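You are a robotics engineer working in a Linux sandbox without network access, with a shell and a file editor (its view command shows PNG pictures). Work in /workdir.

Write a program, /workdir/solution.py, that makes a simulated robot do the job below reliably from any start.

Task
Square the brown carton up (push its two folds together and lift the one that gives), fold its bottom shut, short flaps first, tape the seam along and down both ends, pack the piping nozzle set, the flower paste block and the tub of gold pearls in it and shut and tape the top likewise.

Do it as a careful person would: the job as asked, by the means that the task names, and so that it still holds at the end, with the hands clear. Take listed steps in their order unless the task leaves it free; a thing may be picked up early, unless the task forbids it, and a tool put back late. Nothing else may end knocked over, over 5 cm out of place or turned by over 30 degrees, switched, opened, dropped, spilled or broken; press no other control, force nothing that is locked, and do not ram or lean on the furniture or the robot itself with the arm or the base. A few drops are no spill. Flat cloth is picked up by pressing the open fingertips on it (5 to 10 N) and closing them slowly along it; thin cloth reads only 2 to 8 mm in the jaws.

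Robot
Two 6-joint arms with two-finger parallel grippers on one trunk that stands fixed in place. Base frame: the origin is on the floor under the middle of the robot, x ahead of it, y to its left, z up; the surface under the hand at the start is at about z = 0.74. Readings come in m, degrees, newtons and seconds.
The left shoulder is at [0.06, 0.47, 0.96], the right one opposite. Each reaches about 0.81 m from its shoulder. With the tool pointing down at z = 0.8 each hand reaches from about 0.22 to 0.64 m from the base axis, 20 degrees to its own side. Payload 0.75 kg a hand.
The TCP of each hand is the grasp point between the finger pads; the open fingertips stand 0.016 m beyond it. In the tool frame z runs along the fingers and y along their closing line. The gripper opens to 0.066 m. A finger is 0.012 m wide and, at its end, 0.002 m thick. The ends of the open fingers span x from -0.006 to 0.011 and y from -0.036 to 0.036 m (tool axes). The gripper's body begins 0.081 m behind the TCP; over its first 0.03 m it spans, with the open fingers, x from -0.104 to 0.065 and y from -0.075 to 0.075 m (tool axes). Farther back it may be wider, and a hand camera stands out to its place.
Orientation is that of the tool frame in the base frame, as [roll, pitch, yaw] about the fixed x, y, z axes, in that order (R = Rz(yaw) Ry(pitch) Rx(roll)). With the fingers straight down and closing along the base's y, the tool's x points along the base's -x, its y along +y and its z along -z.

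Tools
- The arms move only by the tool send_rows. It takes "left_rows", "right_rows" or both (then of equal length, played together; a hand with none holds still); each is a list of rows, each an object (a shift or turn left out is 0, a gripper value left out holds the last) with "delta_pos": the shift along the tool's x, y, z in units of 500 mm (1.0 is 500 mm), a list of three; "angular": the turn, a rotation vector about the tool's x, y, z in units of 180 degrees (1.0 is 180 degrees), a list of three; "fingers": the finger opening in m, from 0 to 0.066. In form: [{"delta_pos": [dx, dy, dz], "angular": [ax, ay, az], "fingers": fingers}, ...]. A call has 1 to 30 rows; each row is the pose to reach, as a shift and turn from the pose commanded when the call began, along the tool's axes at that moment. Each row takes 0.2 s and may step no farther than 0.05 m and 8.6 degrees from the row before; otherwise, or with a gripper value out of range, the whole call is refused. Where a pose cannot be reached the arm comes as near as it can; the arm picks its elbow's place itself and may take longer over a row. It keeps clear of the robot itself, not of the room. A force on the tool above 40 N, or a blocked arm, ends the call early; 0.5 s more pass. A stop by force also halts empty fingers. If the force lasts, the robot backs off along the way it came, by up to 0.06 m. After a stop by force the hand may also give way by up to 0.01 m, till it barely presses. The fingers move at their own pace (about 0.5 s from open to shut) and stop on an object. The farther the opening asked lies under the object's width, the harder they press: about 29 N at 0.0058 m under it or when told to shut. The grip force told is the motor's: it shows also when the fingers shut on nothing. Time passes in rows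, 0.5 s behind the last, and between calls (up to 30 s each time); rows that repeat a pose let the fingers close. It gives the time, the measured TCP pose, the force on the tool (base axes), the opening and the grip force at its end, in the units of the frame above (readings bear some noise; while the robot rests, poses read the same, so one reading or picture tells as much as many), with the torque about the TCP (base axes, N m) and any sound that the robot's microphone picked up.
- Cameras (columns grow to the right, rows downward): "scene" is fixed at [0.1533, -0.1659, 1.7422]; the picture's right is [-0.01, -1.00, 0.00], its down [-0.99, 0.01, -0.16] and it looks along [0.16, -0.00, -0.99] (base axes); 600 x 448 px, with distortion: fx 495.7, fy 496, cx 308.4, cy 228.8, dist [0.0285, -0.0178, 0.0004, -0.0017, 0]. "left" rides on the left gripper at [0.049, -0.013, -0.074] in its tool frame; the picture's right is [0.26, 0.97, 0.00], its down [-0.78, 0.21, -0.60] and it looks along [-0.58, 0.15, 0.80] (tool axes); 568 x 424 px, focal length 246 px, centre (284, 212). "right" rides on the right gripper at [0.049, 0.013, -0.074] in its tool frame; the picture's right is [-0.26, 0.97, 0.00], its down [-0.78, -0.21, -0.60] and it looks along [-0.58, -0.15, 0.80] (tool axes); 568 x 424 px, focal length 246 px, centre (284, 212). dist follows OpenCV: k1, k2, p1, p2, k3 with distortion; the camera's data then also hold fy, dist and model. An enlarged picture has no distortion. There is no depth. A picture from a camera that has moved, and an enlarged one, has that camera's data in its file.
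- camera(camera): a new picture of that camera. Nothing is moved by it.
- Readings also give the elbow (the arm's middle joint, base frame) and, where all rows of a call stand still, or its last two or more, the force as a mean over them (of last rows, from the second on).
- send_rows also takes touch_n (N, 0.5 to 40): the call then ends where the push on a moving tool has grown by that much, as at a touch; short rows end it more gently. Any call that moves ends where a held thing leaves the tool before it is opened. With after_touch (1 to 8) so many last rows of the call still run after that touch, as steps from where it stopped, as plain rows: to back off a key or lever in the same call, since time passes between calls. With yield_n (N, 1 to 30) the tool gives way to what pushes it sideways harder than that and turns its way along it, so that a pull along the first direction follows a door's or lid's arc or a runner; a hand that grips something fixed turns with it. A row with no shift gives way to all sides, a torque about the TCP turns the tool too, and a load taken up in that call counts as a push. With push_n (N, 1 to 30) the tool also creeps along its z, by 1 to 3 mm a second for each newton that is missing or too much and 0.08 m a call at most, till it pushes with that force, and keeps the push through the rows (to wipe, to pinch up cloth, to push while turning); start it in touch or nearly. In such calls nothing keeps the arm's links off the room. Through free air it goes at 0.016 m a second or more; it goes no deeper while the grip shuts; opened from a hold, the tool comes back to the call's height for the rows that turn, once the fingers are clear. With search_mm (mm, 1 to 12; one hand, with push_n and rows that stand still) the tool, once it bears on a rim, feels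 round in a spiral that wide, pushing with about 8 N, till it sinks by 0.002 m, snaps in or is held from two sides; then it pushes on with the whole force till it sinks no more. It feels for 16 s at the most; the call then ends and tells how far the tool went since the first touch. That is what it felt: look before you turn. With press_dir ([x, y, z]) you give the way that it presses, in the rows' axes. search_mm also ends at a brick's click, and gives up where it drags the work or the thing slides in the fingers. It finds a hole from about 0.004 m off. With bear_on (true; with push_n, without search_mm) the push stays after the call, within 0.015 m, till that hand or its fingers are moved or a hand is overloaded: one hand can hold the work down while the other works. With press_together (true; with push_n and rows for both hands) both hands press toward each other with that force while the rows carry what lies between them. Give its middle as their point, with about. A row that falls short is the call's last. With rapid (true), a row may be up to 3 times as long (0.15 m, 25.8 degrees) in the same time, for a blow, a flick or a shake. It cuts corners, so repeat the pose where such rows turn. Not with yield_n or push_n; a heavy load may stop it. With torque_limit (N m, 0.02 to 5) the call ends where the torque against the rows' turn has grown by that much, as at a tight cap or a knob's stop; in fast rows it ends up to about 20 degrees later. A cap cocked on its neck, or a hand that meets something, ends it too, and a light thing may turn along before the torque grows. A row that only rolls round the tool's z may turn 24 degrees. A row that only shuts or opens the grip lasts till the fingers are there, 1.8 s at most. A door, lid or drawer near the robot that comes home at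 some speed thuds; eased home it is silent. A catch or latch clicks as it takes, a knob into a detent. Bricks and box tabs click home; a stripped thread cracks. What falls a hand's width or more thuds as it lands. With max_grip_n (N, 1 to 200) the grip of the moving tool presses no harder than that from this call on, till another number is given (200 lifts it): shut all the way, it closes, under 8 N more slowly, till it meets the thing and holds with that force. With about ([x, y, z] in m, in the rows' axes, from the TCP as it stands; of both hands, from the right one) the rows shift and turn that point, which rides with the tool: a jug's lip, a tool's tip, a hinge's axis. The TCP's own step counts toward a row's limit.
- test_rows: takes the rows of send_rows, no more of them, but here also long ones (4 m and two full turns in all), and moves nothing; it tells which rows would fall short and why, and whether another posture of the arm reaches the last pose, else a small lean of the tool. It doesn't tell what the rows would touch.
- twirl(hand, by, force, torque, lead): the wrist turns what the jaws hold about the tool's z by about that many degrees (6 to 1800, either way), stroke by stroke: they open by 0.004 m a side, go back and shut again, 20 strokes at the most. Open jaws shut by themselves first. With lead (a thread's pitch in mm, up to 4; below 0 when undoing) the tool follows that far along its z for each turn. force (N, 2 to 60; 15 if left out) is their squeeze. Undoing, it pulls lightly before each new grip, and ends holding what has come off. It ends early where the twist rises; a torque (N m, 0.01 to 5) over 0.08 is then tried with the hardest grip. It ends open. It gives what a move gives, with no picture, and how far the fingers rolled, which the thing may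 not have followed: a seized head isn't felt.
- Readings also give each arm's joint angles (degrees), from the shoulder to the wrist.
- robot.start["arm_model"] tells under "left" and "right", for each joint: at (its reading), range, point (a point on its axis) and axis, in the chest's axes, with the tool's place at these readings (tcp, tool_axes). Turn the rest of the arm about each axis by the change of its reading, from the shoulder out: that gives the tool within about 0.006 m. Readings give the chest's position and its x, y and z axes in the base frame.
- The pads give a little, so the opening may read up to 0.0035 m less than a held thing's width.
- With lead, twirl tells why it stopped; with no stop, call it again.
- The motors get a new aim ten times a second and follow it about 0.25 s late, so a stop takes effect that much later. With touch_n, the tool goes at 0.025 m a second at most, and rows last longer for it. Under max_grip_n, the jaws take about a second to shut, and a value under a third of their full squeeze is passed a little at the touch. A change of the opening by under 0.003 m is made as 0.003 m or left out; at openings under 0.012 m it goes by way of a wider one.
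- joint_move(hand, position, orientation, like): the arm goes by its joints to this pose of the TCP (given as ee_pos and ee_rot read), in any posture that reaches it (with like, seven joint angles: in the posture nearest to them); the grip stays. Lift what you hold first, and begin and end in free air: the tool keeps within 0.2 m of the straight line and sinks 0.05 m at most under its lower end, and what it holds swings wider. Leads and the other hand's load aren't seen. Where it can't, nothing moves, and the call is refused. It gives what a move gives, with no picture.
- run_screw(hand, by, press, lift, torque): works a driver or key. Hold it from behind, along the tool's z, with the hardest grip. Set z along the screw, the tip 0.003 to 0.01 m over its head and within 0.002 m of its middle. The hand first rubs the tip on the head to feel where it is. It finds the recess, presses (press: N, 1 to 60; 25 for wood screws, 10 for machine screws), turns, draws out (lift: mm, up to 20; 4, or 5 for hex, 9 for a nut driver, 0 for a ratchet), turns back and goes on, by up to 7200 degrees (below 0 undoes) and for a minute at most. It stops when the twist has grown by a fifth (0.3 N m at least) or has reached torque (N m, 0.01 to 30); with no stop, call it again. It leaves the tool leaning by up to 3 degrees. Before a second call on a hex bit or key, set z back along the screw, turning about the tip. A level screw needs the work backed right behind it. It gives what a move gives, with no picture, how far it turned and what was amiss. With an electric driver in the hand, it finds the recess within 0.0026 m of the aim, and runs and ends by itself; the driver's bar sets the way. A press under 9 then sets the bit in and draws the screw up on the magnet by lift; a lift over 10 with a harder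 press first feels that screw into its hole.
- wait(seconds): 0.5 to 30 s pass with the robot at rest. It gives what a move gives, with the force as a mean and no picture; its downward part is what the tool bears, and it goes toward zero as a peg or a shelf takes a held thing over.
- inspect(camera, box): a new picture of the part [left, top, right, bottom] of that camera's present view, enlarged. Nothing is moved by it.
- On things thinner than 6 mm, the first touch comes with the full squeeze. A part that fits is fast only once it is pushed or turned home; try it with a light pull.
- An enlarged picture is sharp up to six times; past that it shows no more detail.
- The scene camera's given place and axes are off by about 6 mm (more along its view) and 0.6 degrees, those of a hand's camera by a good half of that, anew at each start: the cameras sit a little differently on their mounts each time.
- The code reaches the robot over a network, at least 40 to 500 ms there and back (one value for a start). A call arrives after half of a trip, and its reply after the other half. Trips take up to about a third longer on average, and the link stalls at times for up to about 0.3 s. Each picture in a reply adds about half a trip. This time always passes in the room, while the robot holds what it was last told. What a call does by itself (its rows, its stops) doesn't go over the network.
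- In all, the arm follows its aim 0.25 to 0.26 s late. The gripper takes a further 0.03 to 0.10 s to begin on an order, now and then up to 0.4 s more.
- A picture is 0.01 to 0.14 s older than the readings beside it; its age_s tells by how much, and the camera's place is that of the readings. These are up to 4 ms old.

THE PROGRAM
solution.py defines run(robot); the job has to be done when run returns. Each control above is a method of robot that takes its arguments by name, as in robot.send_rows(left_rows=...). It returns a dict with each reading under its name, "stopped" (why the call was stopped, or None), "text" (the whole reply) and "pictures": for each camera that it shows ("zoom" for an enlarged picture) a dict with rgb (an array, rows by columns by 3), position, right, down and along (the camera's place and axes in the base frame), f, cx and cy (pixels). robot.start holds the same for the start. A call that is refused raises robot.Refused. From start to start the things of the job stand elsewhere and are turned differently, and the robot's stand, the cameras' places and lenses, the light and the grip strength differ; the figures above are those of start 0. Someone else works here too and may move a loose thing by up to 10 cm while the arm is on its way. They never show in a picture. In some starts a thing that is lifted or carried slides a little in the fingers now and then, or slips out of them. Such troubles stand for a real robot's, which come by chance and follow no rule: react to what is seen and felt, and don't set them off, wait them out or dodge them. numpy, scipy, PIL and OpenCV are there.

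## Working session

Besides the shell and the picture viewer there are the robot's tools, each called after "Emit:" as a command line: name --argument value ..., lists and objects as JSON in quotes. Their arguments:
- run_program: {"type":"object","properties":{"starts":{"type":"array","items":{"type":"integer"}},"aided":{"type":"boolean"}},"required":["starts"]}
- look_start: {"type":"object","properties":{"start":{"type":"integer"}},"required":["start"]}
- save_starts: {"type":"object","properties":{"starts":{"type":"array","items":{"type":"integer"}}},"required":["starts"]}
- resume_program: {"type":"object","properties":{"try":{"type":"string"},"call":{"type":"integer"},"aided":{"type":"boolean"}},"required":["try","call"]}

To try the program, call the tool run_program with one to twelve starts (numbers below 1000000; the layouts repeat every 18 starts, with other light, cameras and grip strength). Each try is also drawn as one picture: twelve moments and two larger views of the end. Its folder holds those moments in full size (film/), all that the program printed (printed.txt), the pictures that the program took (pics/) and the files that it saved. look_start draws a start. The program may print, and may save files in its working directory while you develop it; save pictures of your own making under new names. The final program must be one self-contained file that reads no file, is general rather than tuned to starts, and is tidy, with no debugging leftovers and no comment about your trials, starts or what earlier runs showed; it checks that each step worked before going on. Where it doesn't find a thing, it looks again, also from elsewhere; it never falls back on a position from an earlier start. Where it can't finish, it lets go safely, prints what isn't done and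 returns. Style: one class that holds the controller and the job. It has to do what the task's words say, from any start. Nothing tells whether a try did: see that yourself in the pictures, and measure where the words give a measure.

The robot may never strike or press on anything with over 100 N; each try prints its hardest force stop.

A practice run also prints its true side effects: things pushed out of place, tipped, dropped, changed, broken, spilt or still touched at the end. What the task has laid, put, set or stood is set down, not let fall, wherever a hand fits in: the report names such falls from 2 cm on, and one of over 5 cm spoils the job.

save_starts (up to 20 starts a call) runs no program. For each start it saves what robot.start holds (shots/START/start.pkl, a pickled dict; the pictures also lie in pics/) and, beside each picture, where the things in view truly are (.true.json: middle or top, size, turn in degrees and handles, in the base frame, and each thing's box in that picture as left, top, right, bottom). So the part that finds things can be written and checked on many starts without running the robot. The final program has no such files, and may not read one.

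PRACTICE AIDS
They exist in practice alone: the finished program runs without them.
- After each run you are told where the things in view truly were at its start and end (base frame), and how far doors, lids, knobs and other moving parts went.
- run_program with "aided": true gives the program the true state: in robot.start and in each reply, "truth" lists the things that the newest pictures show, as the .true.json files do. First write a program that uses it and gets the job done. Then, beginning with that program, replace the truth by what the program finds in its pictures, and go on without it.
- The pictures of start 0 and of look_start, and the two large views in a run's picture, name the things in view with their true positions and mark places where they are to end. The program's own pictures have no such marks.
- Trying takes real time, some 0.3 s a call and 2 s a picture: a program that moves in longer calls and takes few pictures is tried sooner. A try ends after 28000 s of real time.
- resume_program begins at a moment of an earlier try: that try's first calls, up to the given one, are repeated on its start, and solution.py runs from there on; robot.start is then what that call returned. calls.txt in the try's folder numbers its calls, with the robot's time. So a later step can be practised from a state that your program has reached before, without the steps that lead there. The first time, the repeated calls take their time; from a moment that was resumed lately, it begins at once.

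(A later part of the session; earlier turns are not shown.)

```bash
cd /workdir && cat src/c_ctrl.py src/j_job.py src/z_run.py
```

```text
class Setback(Exception):
    """A step did not come out as it should."""


class CartonJob:
    def __init__(self, robot):
        self.robot = robot
        self.now = robot.start
        self.errors = {"scene": np.zeros(6), "left": np.zeros(12), "right": np.zeros(12)}
        self.scene = view_of(robot.start["pictures"]["scene"]) if "scene" in robot.start.get("pictures", {}) else None
        self.sent = {h: self.read_pose(h) for h in HANDS}   # the pose last commanded
        self.want = {h: Goal(*self.pose(h)) for h in HANDS}  # the state last aimed at
        self.model = {h: self.joints(h) for h in HANDS}     # its joint angles
        self.drag = {h: np.zeros(6) for h in HANDS}         # which way each joint last moved
        self.trim = {h: np.zeros(6) for h in HANDS}
        self.load = {h: (0.0, ZERO) for h in HANDS}         # weight carried and its centre (tool axes)
        self.heard = ""
        self.way_down = None                                # stations by which what is carried can be set down again
        self.places = {}                                    # where the things lie: x, y, bearing
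        self.home = None                                    # where the tape gun belongs
        self.tube = None                                    # the carton while it lies: x, y, bearing, shear
        self.box = None                                     # the carton, once it stands
        self.slack = set()                                  # hands whose push a stop has undone
        self.astray = set(HANDS)                            # hands whose commanded pose is not exactly known
        self.fold_heights = cycle((0.009, 0.0072, 0.0105))  # where a fingertip tries to push the flat carton's fold

    # ------------------------------------------------------------ controller

    def call(self, name, **arguments):
        try:
            reply = getattr(self.robot, name)(**arguments)
        except self.robot.Refused as refusal:
            return {"stopped": f"refused: {refusal}"}
        if "left_ee_pos" in reply:
            self.now = reply
            self.heard += str(reply.get("heard") or "")
        return reply

    def read_pose(self, hand):
        return vec(*self.now[hand + "_ee_pos"]), Rotation.from_euler("xyz", self.now[hand + "_ee_rot"], degrees=True).as_matrix()

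    def read_joints(self, hand):
        return np.radians(np.delete(self.now[hand + "_joint angles"], 2))

    def joints(self, hand):
        return self.read_joints(hand) + self.errors[hand][:6]

    def pose(self, hand):
        return forward(hand, self.joints(hand))[:2]

    def tip(self, hand):
        """Where the point of the hand is that its goal refers to."""
        p, R = self.pose(hand)
        return p + R @ self.want[hand].at

    def opening(self, hand):
        return self.now[hand + "_opening"]

    def command(self, hand, goal, q, drag):
        """The pose to ask for so that the soft arm comes to rest at the goal and exerts its force."""
        weight, centre = self.load[hand]
        wrench = np.r_[goal.force + weight * Z, np.cross(goal.R @ goal.at, goal.force) + np.cross(goal.R @ centre, weight * Z)]
        load, own = jacobian(hand, q).T @ wrench, own_weight(hand, q)
        torque = load + SAG * own + (FRICTION + LOAD_FRICTION * np.abs(load + own)) * drag
        return forward(hand, q + torque / STIFFNESS + self.trim[hand] - self.errors[hand][:6])[:2]

    def plan(self, paths, step, turn, by_joints):
        """Cuts the hands' paths into rows of equal number: (leg, {hand: (goal, joints)})."""
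        here = {h: (self.want[h], self.model[h]) for h in paths}
        rows = []
        for leg in range(max(map(len, paths.values()))):
            ends = {h: path[min(leg, len(path) - 1)] for h, path in paths.items()}
            ways, count = {}, 1
            for h, end in ends.items():
                start, q = here[h]
                ways[h] = (start, q, turn_between(start.R, end.R), inverse(h, end.p, end.R))
                count = max(count, np.linalg.norm(end.p - start.p) / step, np.degrees(np.linalg.norm(ways[h][2])) / turn,
                            np.linalg.norm(end.force - start.force) / 2.5,
                            np.degrees(np.abs(ways[h][3] - q).max()) / turn if by_joints else 0)
            count = int(np.ceil(count - 1e-6))
            for k in np.arange(1, count + 1) / count:
                for h, end in ends.items():
                    start, q0, rotation, q1 = ways[h]
                    if by_joints:
                        q = q0 + (q1 - q0) * k
                        p, R = forward(h, q)[:2]
                    else:
                        p, R = start.p + (end.p - start.p) * k, start.R @ Rotation.from_rotvec(rotation * k).as_matrix()
                        q = inverse(h, p, R, here[h][1])
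                    here[h] = (end._replace(p=p, R=R, force=start.force + (end.force - start.force) * k), q)
                rows.append((leg, dict(here)))
        return rows

    def play(self, rows, options):
        """Sends planned rows. Returns the leg on which the robot stopped and why, or None."""
        hands, last, queue = list(rows[0][1]), dict(self.sent), []
        for leg, row in rows:
            aims = {}
            for h, (goal, q) in row.items():
                self.drag[h] = np.clip(self.drag[h] + (q - self.model[h]) / 0.004, -1, 1)
                self.want[h], self.model[h] = goal, q
                aims[h] = self.command(h, goal, q, self.drag[h])
            turns = {h: turn_between(last[h][1], aims[h][1]) for h in hands}
            parts = int(max(max(np.linalg.norm(aims[h][0] - last[h][0]) / 0.0495,
                                np.degrees(np.linalg.norm(turns[h])) / 8.5) for h in hands)) + 1
            for k in np.arange(1, parts + 1) / parts:
                queue.append((leg, {h: (last[h][0] + (aims[h][0] - last[h][0]) * k,
                                        last[h][1] @ Rotation.from_rotvec(turns[h] * k).as_matrix(),
                                        row[h][0].fingers) for h in hands}))
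            last.update(aims)
        self.slack -= set(hands)
        for first in range(0, len(queue), 30):
            batch, arguments = queue[first:first + 30], dict(options)
            for h in hands:
                p0, R0 = self.sent[h]
                arguments[h + "_rows"] = [
                    {"delta_pos": (R0.T @ (p - p0) / 0.5).tolist(), "angular": (turn_between(R0, R) / np.pi).tolist(),
                     **({} if fingers is None else {"fingers": float(fingers)})} for p, R, fingers in (r[h] for _, r in batch)]
                self.sent[h] = batch[-1][1][h][:2]
            why = self.call("send_rows", **arguments)["stopped"]
            if why:
                leg = min(batch, key=lambda r: sum(np.linalg.norm(r[1][h][0] - self.read_pose(h)[0]) for h in hands))[0]
                self.take_stop(hands)
                return leg, why
        return None

    def take_stop(self, moving):
        """After a stop the robot holds both hands about where they are."""
        self.astray = set(HANDS)
        for h in HANDS:
            self.sent[h] = self.read_pose(h)
            if h in moving:
                self.want[h], self.model[h] = Goal(*self.pose(h), at=self.want[h].at), self.joints(h)
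            else:
                self.slack.add(h)

    def move(self, left=None, right=None, step=0.03, turn=7.5, rest=0, by_joints=False, firm=False, **options):
        """Leads one or both hands through goals; if firm, also on after a jolt. Returns why it was stopped, or None."""
        paths = {h: [g] if isinstance(g, Goal) else list(g) for h, g in zip(HANDS, (left, right)) if g is not None}
        for h in paths if by_joints else ():
            self.trim[h] = np.zeros(6)
            if h in self.astray:
                self.tie(h, *self.sent[h], self.read_joints(h))
        for _ in range(4):
            paths.update({h: [self.want[h]._replace(fingers=None)] for h in self.slack if h not in paths})
            rows = self.plan(paths, step, turn, by_joints)
            stop = self.play(rows + rows[-1:] * rest, options)
            if stop is None:
                return None
            leg, why = stop
            if not ("left the tool" in why and not any(self.load[h][0] for h in paths) or firm and "limit" in why):
                break
            paths = {h: path[min(leg, len(path) - 1):] for h, path in paths.items()}
        return why

    def go(self, left=None, right=None, **how):
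        """A move that must not be stopped."""
        why = self.move(left, right, **how)
        if why:
            raise Setback(why.split(";")[0])

    def go_through(self, stations, **how):
        """Leads the hands through stations, each a goal by hand."""
        self.go(**{h: [s[h] for s in stations] for h in stations[0]}, **how)

    def grip(self, hand, fingers, **options):
        self.move(**{hand: self.want[hand]._replace(fingers=fingers)}, rest=3, **options)
        return self.opening(hand)

    def expect(self, holds, otherwise):
        if not holds:
            raise Setback(otherwise)

    def check_grip(self, hand, least, most, what):
        self.expect(least < self.opening(hand) < most, f"{what} is not in the jaws")

    def settle(self, *hands, within=0.002):
        """Takes out what is left of the error of hands that stand in free air."""
        off = [h for h in hands if np.linalg.norm(self.pose(h)[0] - self.want[h].p) > within]
        for h in off:
            self.trim[h] = np.clip(self.trim[h] + self.model[h] - self.joints(h), -0.012, 0.012)
            self.model[h] = self.joints(h)
        if off:
            self.move(**{h: self.want[h] for h in off}, rest=1)

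    def feel(self, way, reach, **goals):
        """Leads hands to their goals and on along a way, till each meets something. Returns how far each has got."""
        lags, got = {h: [] for h in goals}, {}
        for ahead in np.arange(0, reach, 0.0035):
            seeking = [h for h in goals if h not in got]
            self.go(**{h: shifted(goals[h], ahead * way) for h in seeking}, step=0.007 if ahead else 0.015)
            for h in seeking:
                gone = (self.tip(h) - goals[h].p - goals[h].R @ goals[h].at) @ way
                lags[h].append(ahead - gone)
                if lags[h][-1] > min(lags[h]) + 0.0042:
                    got[h] = gone
            if len(got) == len(goals):
                return got
        raise Setback("the hand meets nothing where it should")

    def tie(self, hand, p, R, q):
        """Commands a pose outright; the rows that follow then count from a known one."""
        if self.call("joint_move", hand=hand, position=p.tolist(), like=np.insert(np.degrees(q), 2, 0).tolist(),
                     orientation=Rotation.from_matrix(R).as_euler("xyz", degrees=True).tolist())["stopped"]:
            self.take_stop([hand])
        else:
            self.sent[hand] = p, R
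            self.astray.discard(hand)

    def wake(self):
        """Takes both hands out of the view."""
        for h, (p, R, *_) in REST.items():
            self.tie(h, p, R, inverse(h, p, R))
            self.want[h], self.model[h] = Goal(*self.pose(h)), self.joints(h)

    def rest(self, *hands):
        self.go(**{h: REST[h] for h in hands}, by_joints=True)

    def back_off(self, *hands):
        """Sets down what is still carried, opens the hands and takes them up and away."""
        stations, self.way_down = self.way_down, None
        if stations and any(self.load[h][0] == 0 or self.opening(h) > 0.015 for h in stations[0]):
            if any(self.pose(h)[0][2] > stations[1][h].p[2] + 0.02 for h in stations[0]):
                self.move(**{h: shifted(self.want[h], max(0.0, goal.p[2] - self.want[h].p[2]) * Z) for h, goal in stations[0].items()})
                self.move(**stations[0], by_joints=True)
            self.move(**stations[1], step=0.02)
            self.move(**stations[2], step=0.008)
        for h in hands:
            self.load[h] = (0.0, ZERO)
        self.move(**{h: Goal(*self.pose(h), OPEN) for h in hands}, rest=3)
        self.move(**{h: shifted(self.want[h], -0.04 * self.want[h].R[:, 2]) for h in hands}, step=0.02)
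        self.move(**{h: shifted(self.want[h], max(0.0, 1.03 - self.want[h].p[2]) * Z) for h in hands}, step=0.025)
        self.move(**{h: REST[h] for h in hands}, by_joints=True)

    def attempt(self, step, *arguments, tries=3, hands=HANDS):
        """Does a step, and begins it anew if it goes wrong."""
        for left_over in reversed(range(tries)):
            try:
                return step(*arguments)
            except Setback as setback:
                print(f"{step.__name__}: {setback}")
                if not left_over:
                    raise
                self.back_off(*hands)

    def snap(self, camera):
        """A new picture, with the camera where the robot believes it to be."""
        return view_of(self.call("camera", camera=camera)["pictures"][camera])

    def snap_close(self, point, radius):
        """An enlarged picture of the scene round a point."""
        height, width = self.scene.rgb.shape[:2]
        half = np.minimum(self.scene.f[0] * radius / np.linalg.norm(point - self.scene.p) * vec(4 / 3, 1), vec(width, height) / 2 - 1)
        middle = np.clip(project(self.scene, point), half, vec(width, height) - 1 - half)
        box = np.round(np.r_[middle - half, middle + half]).astype(int).tolist()
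        return view_of(self.call("inspect", camera="scene", box=box)["pictures"]["zoom"])

    def look(self, camera="scene", point=None, radius=0.2):
        """A new picture, with the camera where it truly is."""
        view = self.snap(camera) if point is None else self.snap_close(point, radius)
        if camera != "scene":
            return true_view(view, camera, self.read_joints(camera), self.errors[camera])
        view = past_base(true_view(view, camera, None, self.errors[camera]))
        return blanked(view, [solid for h in HANDS for solid in arm_solids(h, self.joints(h))])

    # ------------------------------------------------------------ the job

    def depth(self):
        """How far ahead the table is free: the x of the leaflet's foot, behind the carton's right end."""
        x, y, turn = self.places[LEAFLET]
        return x + (-0.2 - y) / tand(turn)

    def spot(self, purpose):
        """Where the carton is to stand, so that the hands and the gun have room between the base and the leaflet."""
        room = np.clip((self.depth() - 0.483) / 0.11, 0, 1)
        x, y, turn, height = {"bottom": (0.325 + 0.012 * room, -0.078, 134 + 3 * room, ON_FLAPS),
                              "turning": (0.34, -0.01, 175, ON_FLAPS),
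                              "packing": (0.335, 0.05, 140, ON_BOTTOM),
                              "top": (0.32 + 0.03 * room, -0.11 + 0.035 * room, 125 + 12 * room, ON_BOTTOM)}[purpose]
        return Carton(vec(max(x, self.depth() - 0.343), y, height), heading(turn), (90 if purpose == "turning" else 0,) * 4)

    def prepare(self):
        """Finds everything, and clears the middle of the table."""
        self.wake()
        self.tube = np.r_[self.attempt(self.calibrate), 2]
        for name in (LEAFLET, GUN, *ITEMS):
            self.attempt(self.seek, name, tries=2)
        self.rest(*HANDS)
        x = max(0.335, self.depth() - 0.315)
        self.parking = [vec(x + dx, y) for dx, y in ((0.18, 0.345), (0.09, 0.345), (0.17, 0.25), (0.0, 0.345), (0.08, 0.25), (0.26, 0.3))]
        for name in (PASTE, NOZZLES, TUB):
            self.attempt(self.park, name, tries=4, hands=["left"])
        self.rest("left")
        self.attempt(self.ready_gun, hands=["right"])

    def seal_bottom(self):
        self.attempt(self.start_fold)
        self.seal()

    def fill(self):
        self.attempt(self.carry_open, self.spot("packing"), (BEND_BACK, BEND_FRONT), (-15, -30, -38, -38, -30))
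        self.view_carton(*HANDS)
        for name, side in ((NOZZLES, 1), (PASTE, -1), (TUB, 0)):
            self.attempt(self.pack, name, side, tries=4, hands=["left"])

    def seal_top(self):
        self.attempt(self.carry_open, self.spot("top"), (HOLD_BACK, HOLD_FRONT), (-15, 0, 8, 0))
        self.seal()

    def steps(self):
        return [("clear the table", self.prepare),
                ("square the carton up", lambda: self.attempt(self.square_up, tries=5)),
                ("shut and tape its bottom", self.seal_bottom),
                ("turn it over", lambda: self.attempt(self.turn_over)),
                ("pack the three things", self.fill),
                ("shut and tape its top", self.seal_top),
                ("put the tape gun back", lambda: self.attempt(self.return_gun, hands=["right"]))]

    def run(self):
        steps = self.steps()
        for done, (_, step) in enumerate(steps):
            try:
                step()
            except Setback as setback:
                print(f"Giving up, as {setback}. Not done: {'; '.join(what for what, _ in steps[done:])}.")
                break
        self.back_off(*HANDS)


def run(robot):
    CartonJob(robot).run()
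```

```bash
cd /workdir && cat src/a_geom.py src/b_things.py src/d_survey.py
```

```text
"""Square up a flat carton, tape its bottom, pack three things into it and tape its top."""
from collections import namedtuple
from itertools import cycle, product

import cv2
import numpy as np
from scipy.optimize import least_squares
from scipy.spatial.transform import Rotation

X, Y, Z = np.eye(3)
ZERO = np.zeros(3)
HANDS = ("left", "right")
SIDE = {"left": 1, "right": -1}
TABLE = 0.74


# ---------------------------------------------------------------- geometry

def vec(*values):
    return np.array(values, float)


def unit(a):
    return np.asarray(a, float) / np.linalg.norm(a)


def level(a):
    """The horizontal part of a vector."""
    return a * vec(1, 1, 0)


def sind(degrees):
    return np.sin(np.radians(degrees))


def cosd(degrees):
    return np.cos(np.radians(degrees))


def tand(degrees):
    return np.tan(np.radians(degrees))


def heading(degrees):
    return vec(cosd(degrees), sind(degrees), 0)


def bearing(a):
    return np.degrees(np.arctan2(a[1], a[0]))


def wrap(degrees, period=360):
    return (degrees + period / 2) % period - period / 2


def spin(axis, degrees):
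    return Rotation.from_rotvec(np.radians(degrees) * unit(axis)).as_matrix()


def turn_between(a, b):
    """Rotation vector, in the axes of a, that turns orientation a into b."""
    return Rotation.from_matrix(a.T @ b).as_rotvec()


def axes(z, x):
    """The orientation with this z axis and its x axis as near to x as can be."""
    z = unit(z)
    x = unit(x - z * (x @ z))
    return np.column_stack([x, np.cross(z, x), z])


# ---------------------------------------------------------------- the arms

UPPER_ARM, ELBOW_OFFSET, FOREARM, HAND = 0.30594, np.radians(11.31), 0.3, 0.1997
STIFFNESS = vec(70, 265, 227, 40, 37, 8)                # N m / rad
FRICTION = vec(0.13, 1.27, 1.23, 0.07, 0.14, 0.03)      # N m
LOAD_FRICTION = vec(0.05, 0.24, 0.11, 0.1, 0, 0)        # and this share of a joint's load
SAG = vec(0, 0.47, 0.2, 0.3, 0.18, 0)                   # the share of the arm's weight that bends a joint
TIP = vec(0.0025, 0, 0.016)                             # the fingertips, in tool axes
OPEN = 0.066

# A wanted state of a hand: TCP, orientation, opening, the force it exerts and where (tool axes).
Goal = namedtuple("Goal", "p R fingers force at", defaults=(None, ZERO, TIP))


def tip_goal(point, R, fingers=None, force=ZERO, at=TIP):
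    """The goal that puts a point of the hand, the middle of the fingertips unless told, at this place."""
    return Goal(point - R @ at, R, fingers, force, at)


def leaning(towards, degrees, x):
    """Fingers down, the wrist leaning this way; the tool's x axis (the camera's side) as near to x as can be."""
    return axes(-Z * cosd(degrees) - unit(towards) * sind(degrees), x)


def shifted(goal, by):
    return goal._replace(p=goal.p + by)


def about_y(a):
    return np.array([[np.cos(a), 0, np.sin(a)], [0, 1, 0], [-np.sin(a), 0, np.cos(a)]])


def about_z(a):
    return np.array([[np.cos(a), -np.sin(a), 0], [np.sin(a), np.cos(a), 0], [0, 0, 1]])


def shoulder(hand):
    return vec(0.06, 0.47 * SIDE[hand], 0.96)


def forward(hand, q):
    """TCP, orientation, and a point on and the axis of each joint."""
    m, base = -SIDE[hand], shoulder(hand)
    waist = about_z(m * q[0])
    elbow = base + waist @ about_y(q[1] + ELBOW_OFFSET)[:, 2] * UPPER_ARM
    fore = waist @ about_y(q[1] + q[2])
    wrist = elbow + fore[:, 2] * FOREARM
    rolled = fore @ about_z(m * q[3])
    bent = rolled @ about_y(q[4])
    R = bent @ about_z(m * q[5])
    points = np.array([base, base, elbow, wrist, wrist, wrist])
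    joint_axes = np.array([m * Z, waist[:, 1], waist[:, 1], m * fore[:, 2], rolled[:, 1], m * bent[:, 2]])
    return wrist + R[:, 2] * HAND, R, points, joint_axes


def jacobian(hand, q):
    p, _, points, joint_axes = forward(hand, q)
    return np.vstack([np.cross(joint_axes, p - points).T, joint_axes.T])


def own_weight(hand, q):
    """The torque with which each joint holds the arm up."""
    _, R, points, joint_axes = forward(hand, q)
    masses = ((9, points[2], 2), (10, points[3], 3), (10, points[3] + 0.1 * R[:, 2], 6))
    return sum((np.cross(place - points, weight * Z) * joint_axes).sum(1) * (np.arange(6) < joints) for weight, place, joints in masses)


def stretch(hand, p, R):
    """Distance from shoulder to wrist at this pose."""
    return np.linalg.norm(p - R[:, 2] * HAND - shoulder(hand))


def inverse(hand, p, R, near=None):
    """Joint angles for a pose: those nearest to `near`, else those with the wrist bent down."""
    m, w = -SIDE[hand], p - R[:, 2] * HAND - shoulder(hand)
    d = min(np.linalg.norm(w), UPPER_ARM + FOREARM - 0.002)
    waist, slope = m * np.arctan2(w[1], w[0]), np.arctan2(np.hypot(w[0], w[1]), w[2])
    upper = slope - np.arccos((UPPER_ARM ** 2 + d * d - FOREARM ** 2) / (2 * UPPER_ARM * d)) - ELBOW_OFFSET
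    fore = slope + np.arccos((FOREARM ** 2 + d * d - UPPER_ARM ** 2) / (2 * FOREARM * d))
    M = (about_z(m * waist) @ about_y(fore)).T @ R
    both = [vec(waist, upper, fore - upper, m * np.arctan2(s * M[1, 2], s * M[0, 2]),
                s * np.arccos(np.clip(M[2, 2], -1, 1)), m * np.arctan2(s * M[2, 1], -s * M[2, 0])) for s in (1, -1)]
    if near is None:
        return both[0]
    for q in both:
        q[[3, 5]] += 2 * np.pi * np.round((near - q)[[3, 5]] / (2 * np.pi))
    return min(both, key=lambda q: np.abs(q - near).sum())



# Points on the gripper's rail, housing, camera and open fingers, in tool axes.
BODY = np.array([(x, y, -0.079) for x in (-0.025, 0.025) for y in np.linspace(-0.075, 0.075, 7)]
                + [(x, m * y, z) for m in (-1, 1) for x, y, z in (
                    (-0.065, 0.022, -0.09), (-0.104, 0.022, -0.09), (-0.121, 0.022, -0.12), (0.065, 0.026, -0.062),
                    (-0.03, 0.06, -0.045), (0.02, 0.06, -0.045), (0, 0.047, -0.02), (0, 0.036, 0.016))])
BASE_EDGE = vec(0.174, 0.86)                            # x and z of the upper front edge of the robot's base


def base_gap(goal):
    """How far the gripper is from the robot's base."""
    return np.linalg.norm(np.maximum((goal.p + BODY @ goal.R.T)[:, ::2] - BASE_EDGE, 0), axis=1).min()


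def workable(hand, goal, gap=0.015, reach=0.55):
    """Whether the arm gets to this pose in a good posture and clear of the base."""
    q = np.degrees(inverse(hand, goal.p, goal.R))
    return stretch(hand, goal.p, goal.R) < reach and base_gap(goal) > gap and 14 < q[4] < 120 and max(abs(q[[3, 5]])) < 163


def outward(hand, point):
    """The horizontal direction from the shoulder to a point."""
    return unit(level(point - shoulder(hand)))


def looking_at(hand, point, azimuth, tilt, roll, distance=0.27):
    """A pose from which the hand's camera sees the point; the angles are taken from the arm's own direction."""
    m = SIDE[hand]
    way = spin(Z, m * azimuth) @ outward(hand, point)
    R = leaning(-way, tilt, -way) @ spin(Z, m * roll)
    p = point - R @ (distance * vec(-0.58, 0.15 * m, 0.8) + vec(0.049, -0.013 * m, -0.074))
    p[2] = max(p[2], point[2] + 0.175)
    while stretch(hand, p, R) > 0.53:
        p = p - 0.01 * outward(hand, p - R[:, 2] * HAND)
    while base_gap(Goal(p, R)) < 0.045:
        p = p + 0.005 * (X + Z)
    return Goal(p, R)


REST = {"left": Goal(vec(0.27, 0.50, 1.08), axes(-Z, -X)), "right": Goal(vec(0.22, -0.62, 1.12), axes(-Z, vec(-1, 0.8, 0)))}

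# ---------------------------------------------------------------- the things

HALF_LENGTH, HALF_WIDTH, CARD = 0.105, 0.075, 0.0035    # the carton, inside
SHORT_HINGE, LONG_HINGE, FLAP = 0.047, 0.051, 0.075     # hinges above its middle, length of the flaps
SLOT = 0.002                                            # a flap is shorter than its wall at each side
ON_FLAPS, ON_BOTTOM = TABLE + 0.126, TABLE + 0.0545     # height of its middle


FRONT, LEFT, BACK, RIGHT = range(4)                     # walls and flaps, by where they stand

# How a hand pinches a flap: how far from its middle, and leaning how much along it towards its camera's side.
Pinch = namedtuple("Pinch", "hand flap along lean")
HOLD_FRONT, HOLD_BACK = Pinch("right", FRONT, -0.045, -25), Pinch("left", BACK, 0.045, 25)
BEND_FRONT, BEND_BACK = Pinch("right", FRONT, -0.04, 8), Pinch("left", BACK, 0.045, 8)
BEND_LEFT = Pinch("right", LEFT, 0.0, -15)


class Carton(namedtuple("Carton", "centre u flaps shear", defaults=((0, 0, 0, 0), 90.0))):
    """A standing carton: u runs along its seam to the left, v across it to the back; its upper flaps' angles."""

    @property
    def v(self):
        return np.cross(self.u, Z)

    def at(self, along, across, up):
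        return self.centre + along * self.u + across * self.v + up * Z

    def hinge(self, flap):
        """The middle of an upper flap's hinge, and the outward normal of its wall."""
        slant = sind(self.shear) * self.v - cosd(self.shear) * self.u
        side = 1 if flap in (LEFT, BACK) else -1
        if flap in (FRONT, BACK):
            return self.centre + side * HALF_WIDTH * slant + LONG_HINGE * Z, side * self.v
        return self.centre + side * HALF_LENGTH * self.u + SHORT_HINGE * Z, side * np.cross(Z, slant)

    def on_flap(self, flap, angle, radius, along=0.0, off=CARD / 2):
        """A point on an upper flap at this angle: so far from its hinge, along it and off its inner face."""
        hinge, out = self.hinge(flap)
        sideways = self.u if flap in (FRONT, BACK) else np.cross(out, Z) * np.sign(out @ self.u)
        return hinge + along * sideways + radius * (Z * cosd(angle) - out * sind(angle)) + off * (out * cosd(angle) + Z * sind(angle))

    def folded(self, flap, angle):
        return self._replace(flaps=tuple(angle if k == flap else a for k, a in enumerate(self.flaps)))

    def moved(self, x):
        return self._replace(centre=vec(x[0], x[1], self.centre[2]), u=heading(x[2]))

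    def blocks(self):
        lower = (0 if self.centre[2] > ON_BOTTOM + 0.03 else 90,) * 4
        return [b @ np.array([self.u, self.v, Z]) + self.centre for b in carton_blocks(self.shear, lower, self.flaps)]


def carton_blocks(shear=90.0, bottom=(0, 0, 0, 0), top=(0, 0, 0, 0)):
    """Walls and flaps (front, left, back, right; flaps in degrees from open) in the carton's own axes:
    x along the front wall to the left, y from it to the back wall, z from bottom to top."""
    slant = vec(-cosd(shear), sind(shear), 0)
    corner, blocks = -HALF_LENGTH * X - HALF_WIDTH * slant, []
    for i, (way, length, hinge) in enumerate([(X, 2 * HALF_LENGTH, LONG_HINGE), (slant, 2 * HALF_WIDTH, SHORT_HINGE),
                                              (-X, 2 * HALF_LENGTH, LONG_HINGE), (-slant, 2 * HALF_WIDTH, SHORT_HINGE)]):
        out = np.cross(way, Z)
        blocks.append(block(corner - hinge * Z, length * way, 2 * hinge * Z, CARD * out))
        for end, angle in ((-Z, bottom[i]), (Z, top[i])):
            blocks.append(block(corner + hinge * end + SLOT * way, (length - 2 * SLOT) * way,
                                FLAP * (end * cosd(angle) - out * sind(angle)), CARD * (out * cosd(angle) + end * sind(angle))))
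        corner = corner + length * way
    return blocks


def lying_shape(x):
    """The carton on its front wall; x: that wall's middle (x, y), the bearing of its length, the shear."""
    u = heading(x[2])
    R = np.column_stack([u, Z, np.cross(u, Z)])
    middle = vec(x[0], x[1], TABLE + CARD) + R @ vec(-cosd(x[3]), sind(x[3]), 0) * HALF_WIDTH
    return [b @ R.T + middle for b in carton_blocks(x[3])]


def flat_shape(x):
    return lying_shape(np.r_[x[:3], 2.0])



NOZZLES, PASTE, TUB, GUN, LEAFLET = "piping nozzle set", "flower paste block", "tub of gold pearls", "tape gun", "leaflet"
LEAFLET_LEAN = 30
ITEMS = {NOZZLES: (0.09, 0.052, 0.04, 1.0), PASTE: (0.085, 0.05, 0.034, 2.0), TUB: (0.048, 0.048, 0.064, 0.8)}  # size, weight

# The tape gun, in its own axes from the middle of its roll: x towards the nose, z out of its upper side as it lies.
GUN_LOAD, GUN_LEVEL = (5.2, vec(0.032, -0.015, -0.1)), TABLE + 0.029    # its weight, and where the wrist feels that
ROLLER, GUN_GRIP, HANDLE_TOP = vec(0.1055, -0.0625, 0), vec(-0.0815, -0.0275, -0.003), vec(-0.1255, -0.0275, 0.016)
ROLLING = LONG_HINGE + CARD + 0.012                     # the roller on the shut flaps, above the carton's middle
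GUN_BODY = np.array([c + r * heading(a) + z * Z for c, r in ((ZERO, 0.054), (ROLLER, 0.012), (vec(-0.178, -0.0275, 0), 0.011))
                     for a in range(0, 360, 30) for z in (-0.028, 0.028)])


def gun_grasp(gun, slant):
    """The hand on the handle of the gun as it lies at (x, y, bearing): upright, to drag it, or with the
    camera towards its nose and the fingers slanting that way, which keeps it from sagging when lifted."""
    R = spin(Z, gun[2])
    return Goal(vec(*gun[:2], GUN_LEVEL) + R @ GUN_GRIP, R @ (axes(-Z, -X) if slant is None else axes(vec(sind(slant), 0, -cosd(slant)), X)))


def leaflet_gap(leaflet, points):
    """How far points stay from the leaflet, whose foot has its middle at (x, y, bearing)."""
    x, y, z = ((points - vec(*leaflet[:2], TABLE)) @ spin(Z, leaflet[2])).T
    return np.max([z * sind(LEAFLET_LEAN) - y * cosd(LEAFLET_LEAN), np.abs(x) - 0.21, z - 0.265], 0).min()

    # ------------------------------------------------------------ survey

    def find_flat(self):
        """The flat carton as (x, y, bearing) of its front wall, and the picture that shows it best."""
        middle, turn = best_rectangle(self.look(), TABLE + 0.01, 0.36, 0.25, range(15, 150, 3))
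        middle = middle + TABLE * Z
        view = self.look("scene", middle, 0.23)
        flat, _, share = fit_outline(view, flat_shape, np.r_[(middle + 0.075 * heading(turn))[:2], turn], vec(0.02, 0.02, 5), (25, 8, 3))
        self.expect(share > 0.3, "the flat carton is not seen")
        return flat, view

    def calibrate(self):
        """Learns the offsets of joints and cameras by looking at the flat carton from several sides."""
        flat, view = self.find_flat()
        middle, shots = vec(*flat[:2], TABLE + 0.005) - 0.075 * heading(flat[2]), [(view, "scene", None)]
        for h in HANDS:
            for angles in SURVEY:
                self.go(**{h: looking_at(h, middle, *angles)}, by_joints=True, rest=1)
                shots.append((self.snap(h), h, self.read_joints(h)))
            self.rest(h)
        again, _, share = fit_outline(self.look("scene", middle, 0.23), flat_shape, flat, vec(0.02, 0.02, 5), (8, 3))
        self.expect(share > 0.3 and (np.abs(again - flat) < (0.002, 0.002, 0.7)).all(), "the carton was moved during the survey")
        errors, flat, sound = solve_errors(shots, flat)
        self.expect(sound, "the survey's pictures do not agree")
        for h in HANDS:
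            self.model[h] = self.model[h] + errors[h][:6] - self.errors[h][:6]
            self.want[h] = Goal(*forward(h, self.model[h])[:2])
        self.errors = errors
        return flat

    def find_tube(self, guess):
        """The carton on its front wall, flat or opened: x, y and bearing of that wall, and the shear."""
        view = self.look("scene", vec(*guess[:2], TABLE + 0.05) - 0.04 * heading(guess[2]), 0.26)
        fits = [fit_outline(view, lying_shape, rough_place(view, lying_shape, np.r_[guess[:3], shear], range(-24, 25, 6)),
                            vec(0.02, 0.02, 5, 20), (20, 8, 3), 2.5) for shear in (10, 45, 87)]
        tube, _, self.share = max(fits, key=lambda fit: fit[2])
        if self.share < 0.45 or tube[3] < 15:
            return np.r_[self.find_flat()[0], 2]
        return tube

    def find_carton(self, guess):
        """The standing carton, near where it is expected and with its flaps about as they are believed to be."""
        box, self.share = fit_carton(self.look("scene", guess.centre, 0.22), guess)
        if self.share < 0.4:
            raise Setback("the carton is not seen")
        return box

    def confirm(self, shape, place):
        """With the hands near it, makes sure that the carton has not been moved from this place (x, y, bearing)."""
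        view, spread = self.look("scene", np.vstack(shape(place)).mean(0), 0.23), vec(0.02, 0.02, 5)
        here = fit_outline(view, shape, place, spread / 8, (4,), 2.5)[2]
        other, _, there = fit_outline(view, shape, rough_place(view, shape, place, range(-24, 25, 6)), spread, (20, 8, 3), 2.5)
        self.note_confirm(other - place, here, there)
        self.expect(there < here + 0.15 or (np.abs(other - place) < (0.012, 0.012, 6)).all(), "the carton has been moved")

    def confirm_carton(self):
        self.confirm(lambda x: self.box.moved(x).blocks(), np.r_[self.box.centre[:2], bearing(self.box.u)])

    def seek(self, name, closely=False):
        """Finds a thing anywhere: in the scene's picture unless told, else with a hand's camera from several places."""
        (hand, low, high, _, sights), leaflet = WHERE[name], None if name == LEAFLET else self.places[LEAFLET]
        place, likeness = (None, 0) if closely else find_pattern(self.look(), name, low, high, leaflet)
        if name != LEAFLET and not closely:
            view = self.look("scene", vec(*place[:2], TABLE + 0.04), 0.2 if name == GUN else 0.09)
            place, likeness = find_pattern(view, name, place[:2] - 0.03, place[:2] + 0.03, leaflet)
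        for sight in sights:
            if likeness > SURE[name]:
                break
            self.go(**{hand: looking_at(hand, *sight)}, by_joints=True, rest=1)
            place, likeness = find_pattern(self.look(hand), name, low, high, leaflet)
        self.note_found("seek", name, place, likeness)
        self.expect(likeness > SURE[name], f"the {name} is not seen")
        self.places[name] = place

    def hover(self, hand, name, above):
        """Takes the hand over a thing, where above(place) is its goal, till its camera shows the thing there."""
        for _ in range(4):
            before = self.places[name]
            self.go(**{hand: above(before)}, by_joints=True, rest=1)
            self.settle(hand)
            place, likeness = find_pattern(self.look(hand), name, before[:2] - 0.11, before[:2] + 0.11, self.places[LEAFLET])
            self.note_found("hover", name, place, likeness)
            moved, turned = np.linalg.norm((place - before)[:2]), 0 if name == TUB else abs(wrap(place[2] - before[2], 180))
            if likeness > SURE[name] or likeness > SURE[name] / 2 and moved < 0.012 and turned < 6:
                self.places[name] = place
                if moved < 0.02 and turned < 15:
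                    return place
            else:
                self.go(**{hand: shifted(self.want[hand], 0.08 * Z)})
                self.rest(hand)
                self.seek(name)
                if np.linalg.norm((self.places[name] - before)[:2]) < 0.008:
                    self.go(**{hand: above(self.places[name])}, by_joints=True, rest=1)
                    return self.places[name]
        raise Setback(f"the {name} does not stay in its place")
```

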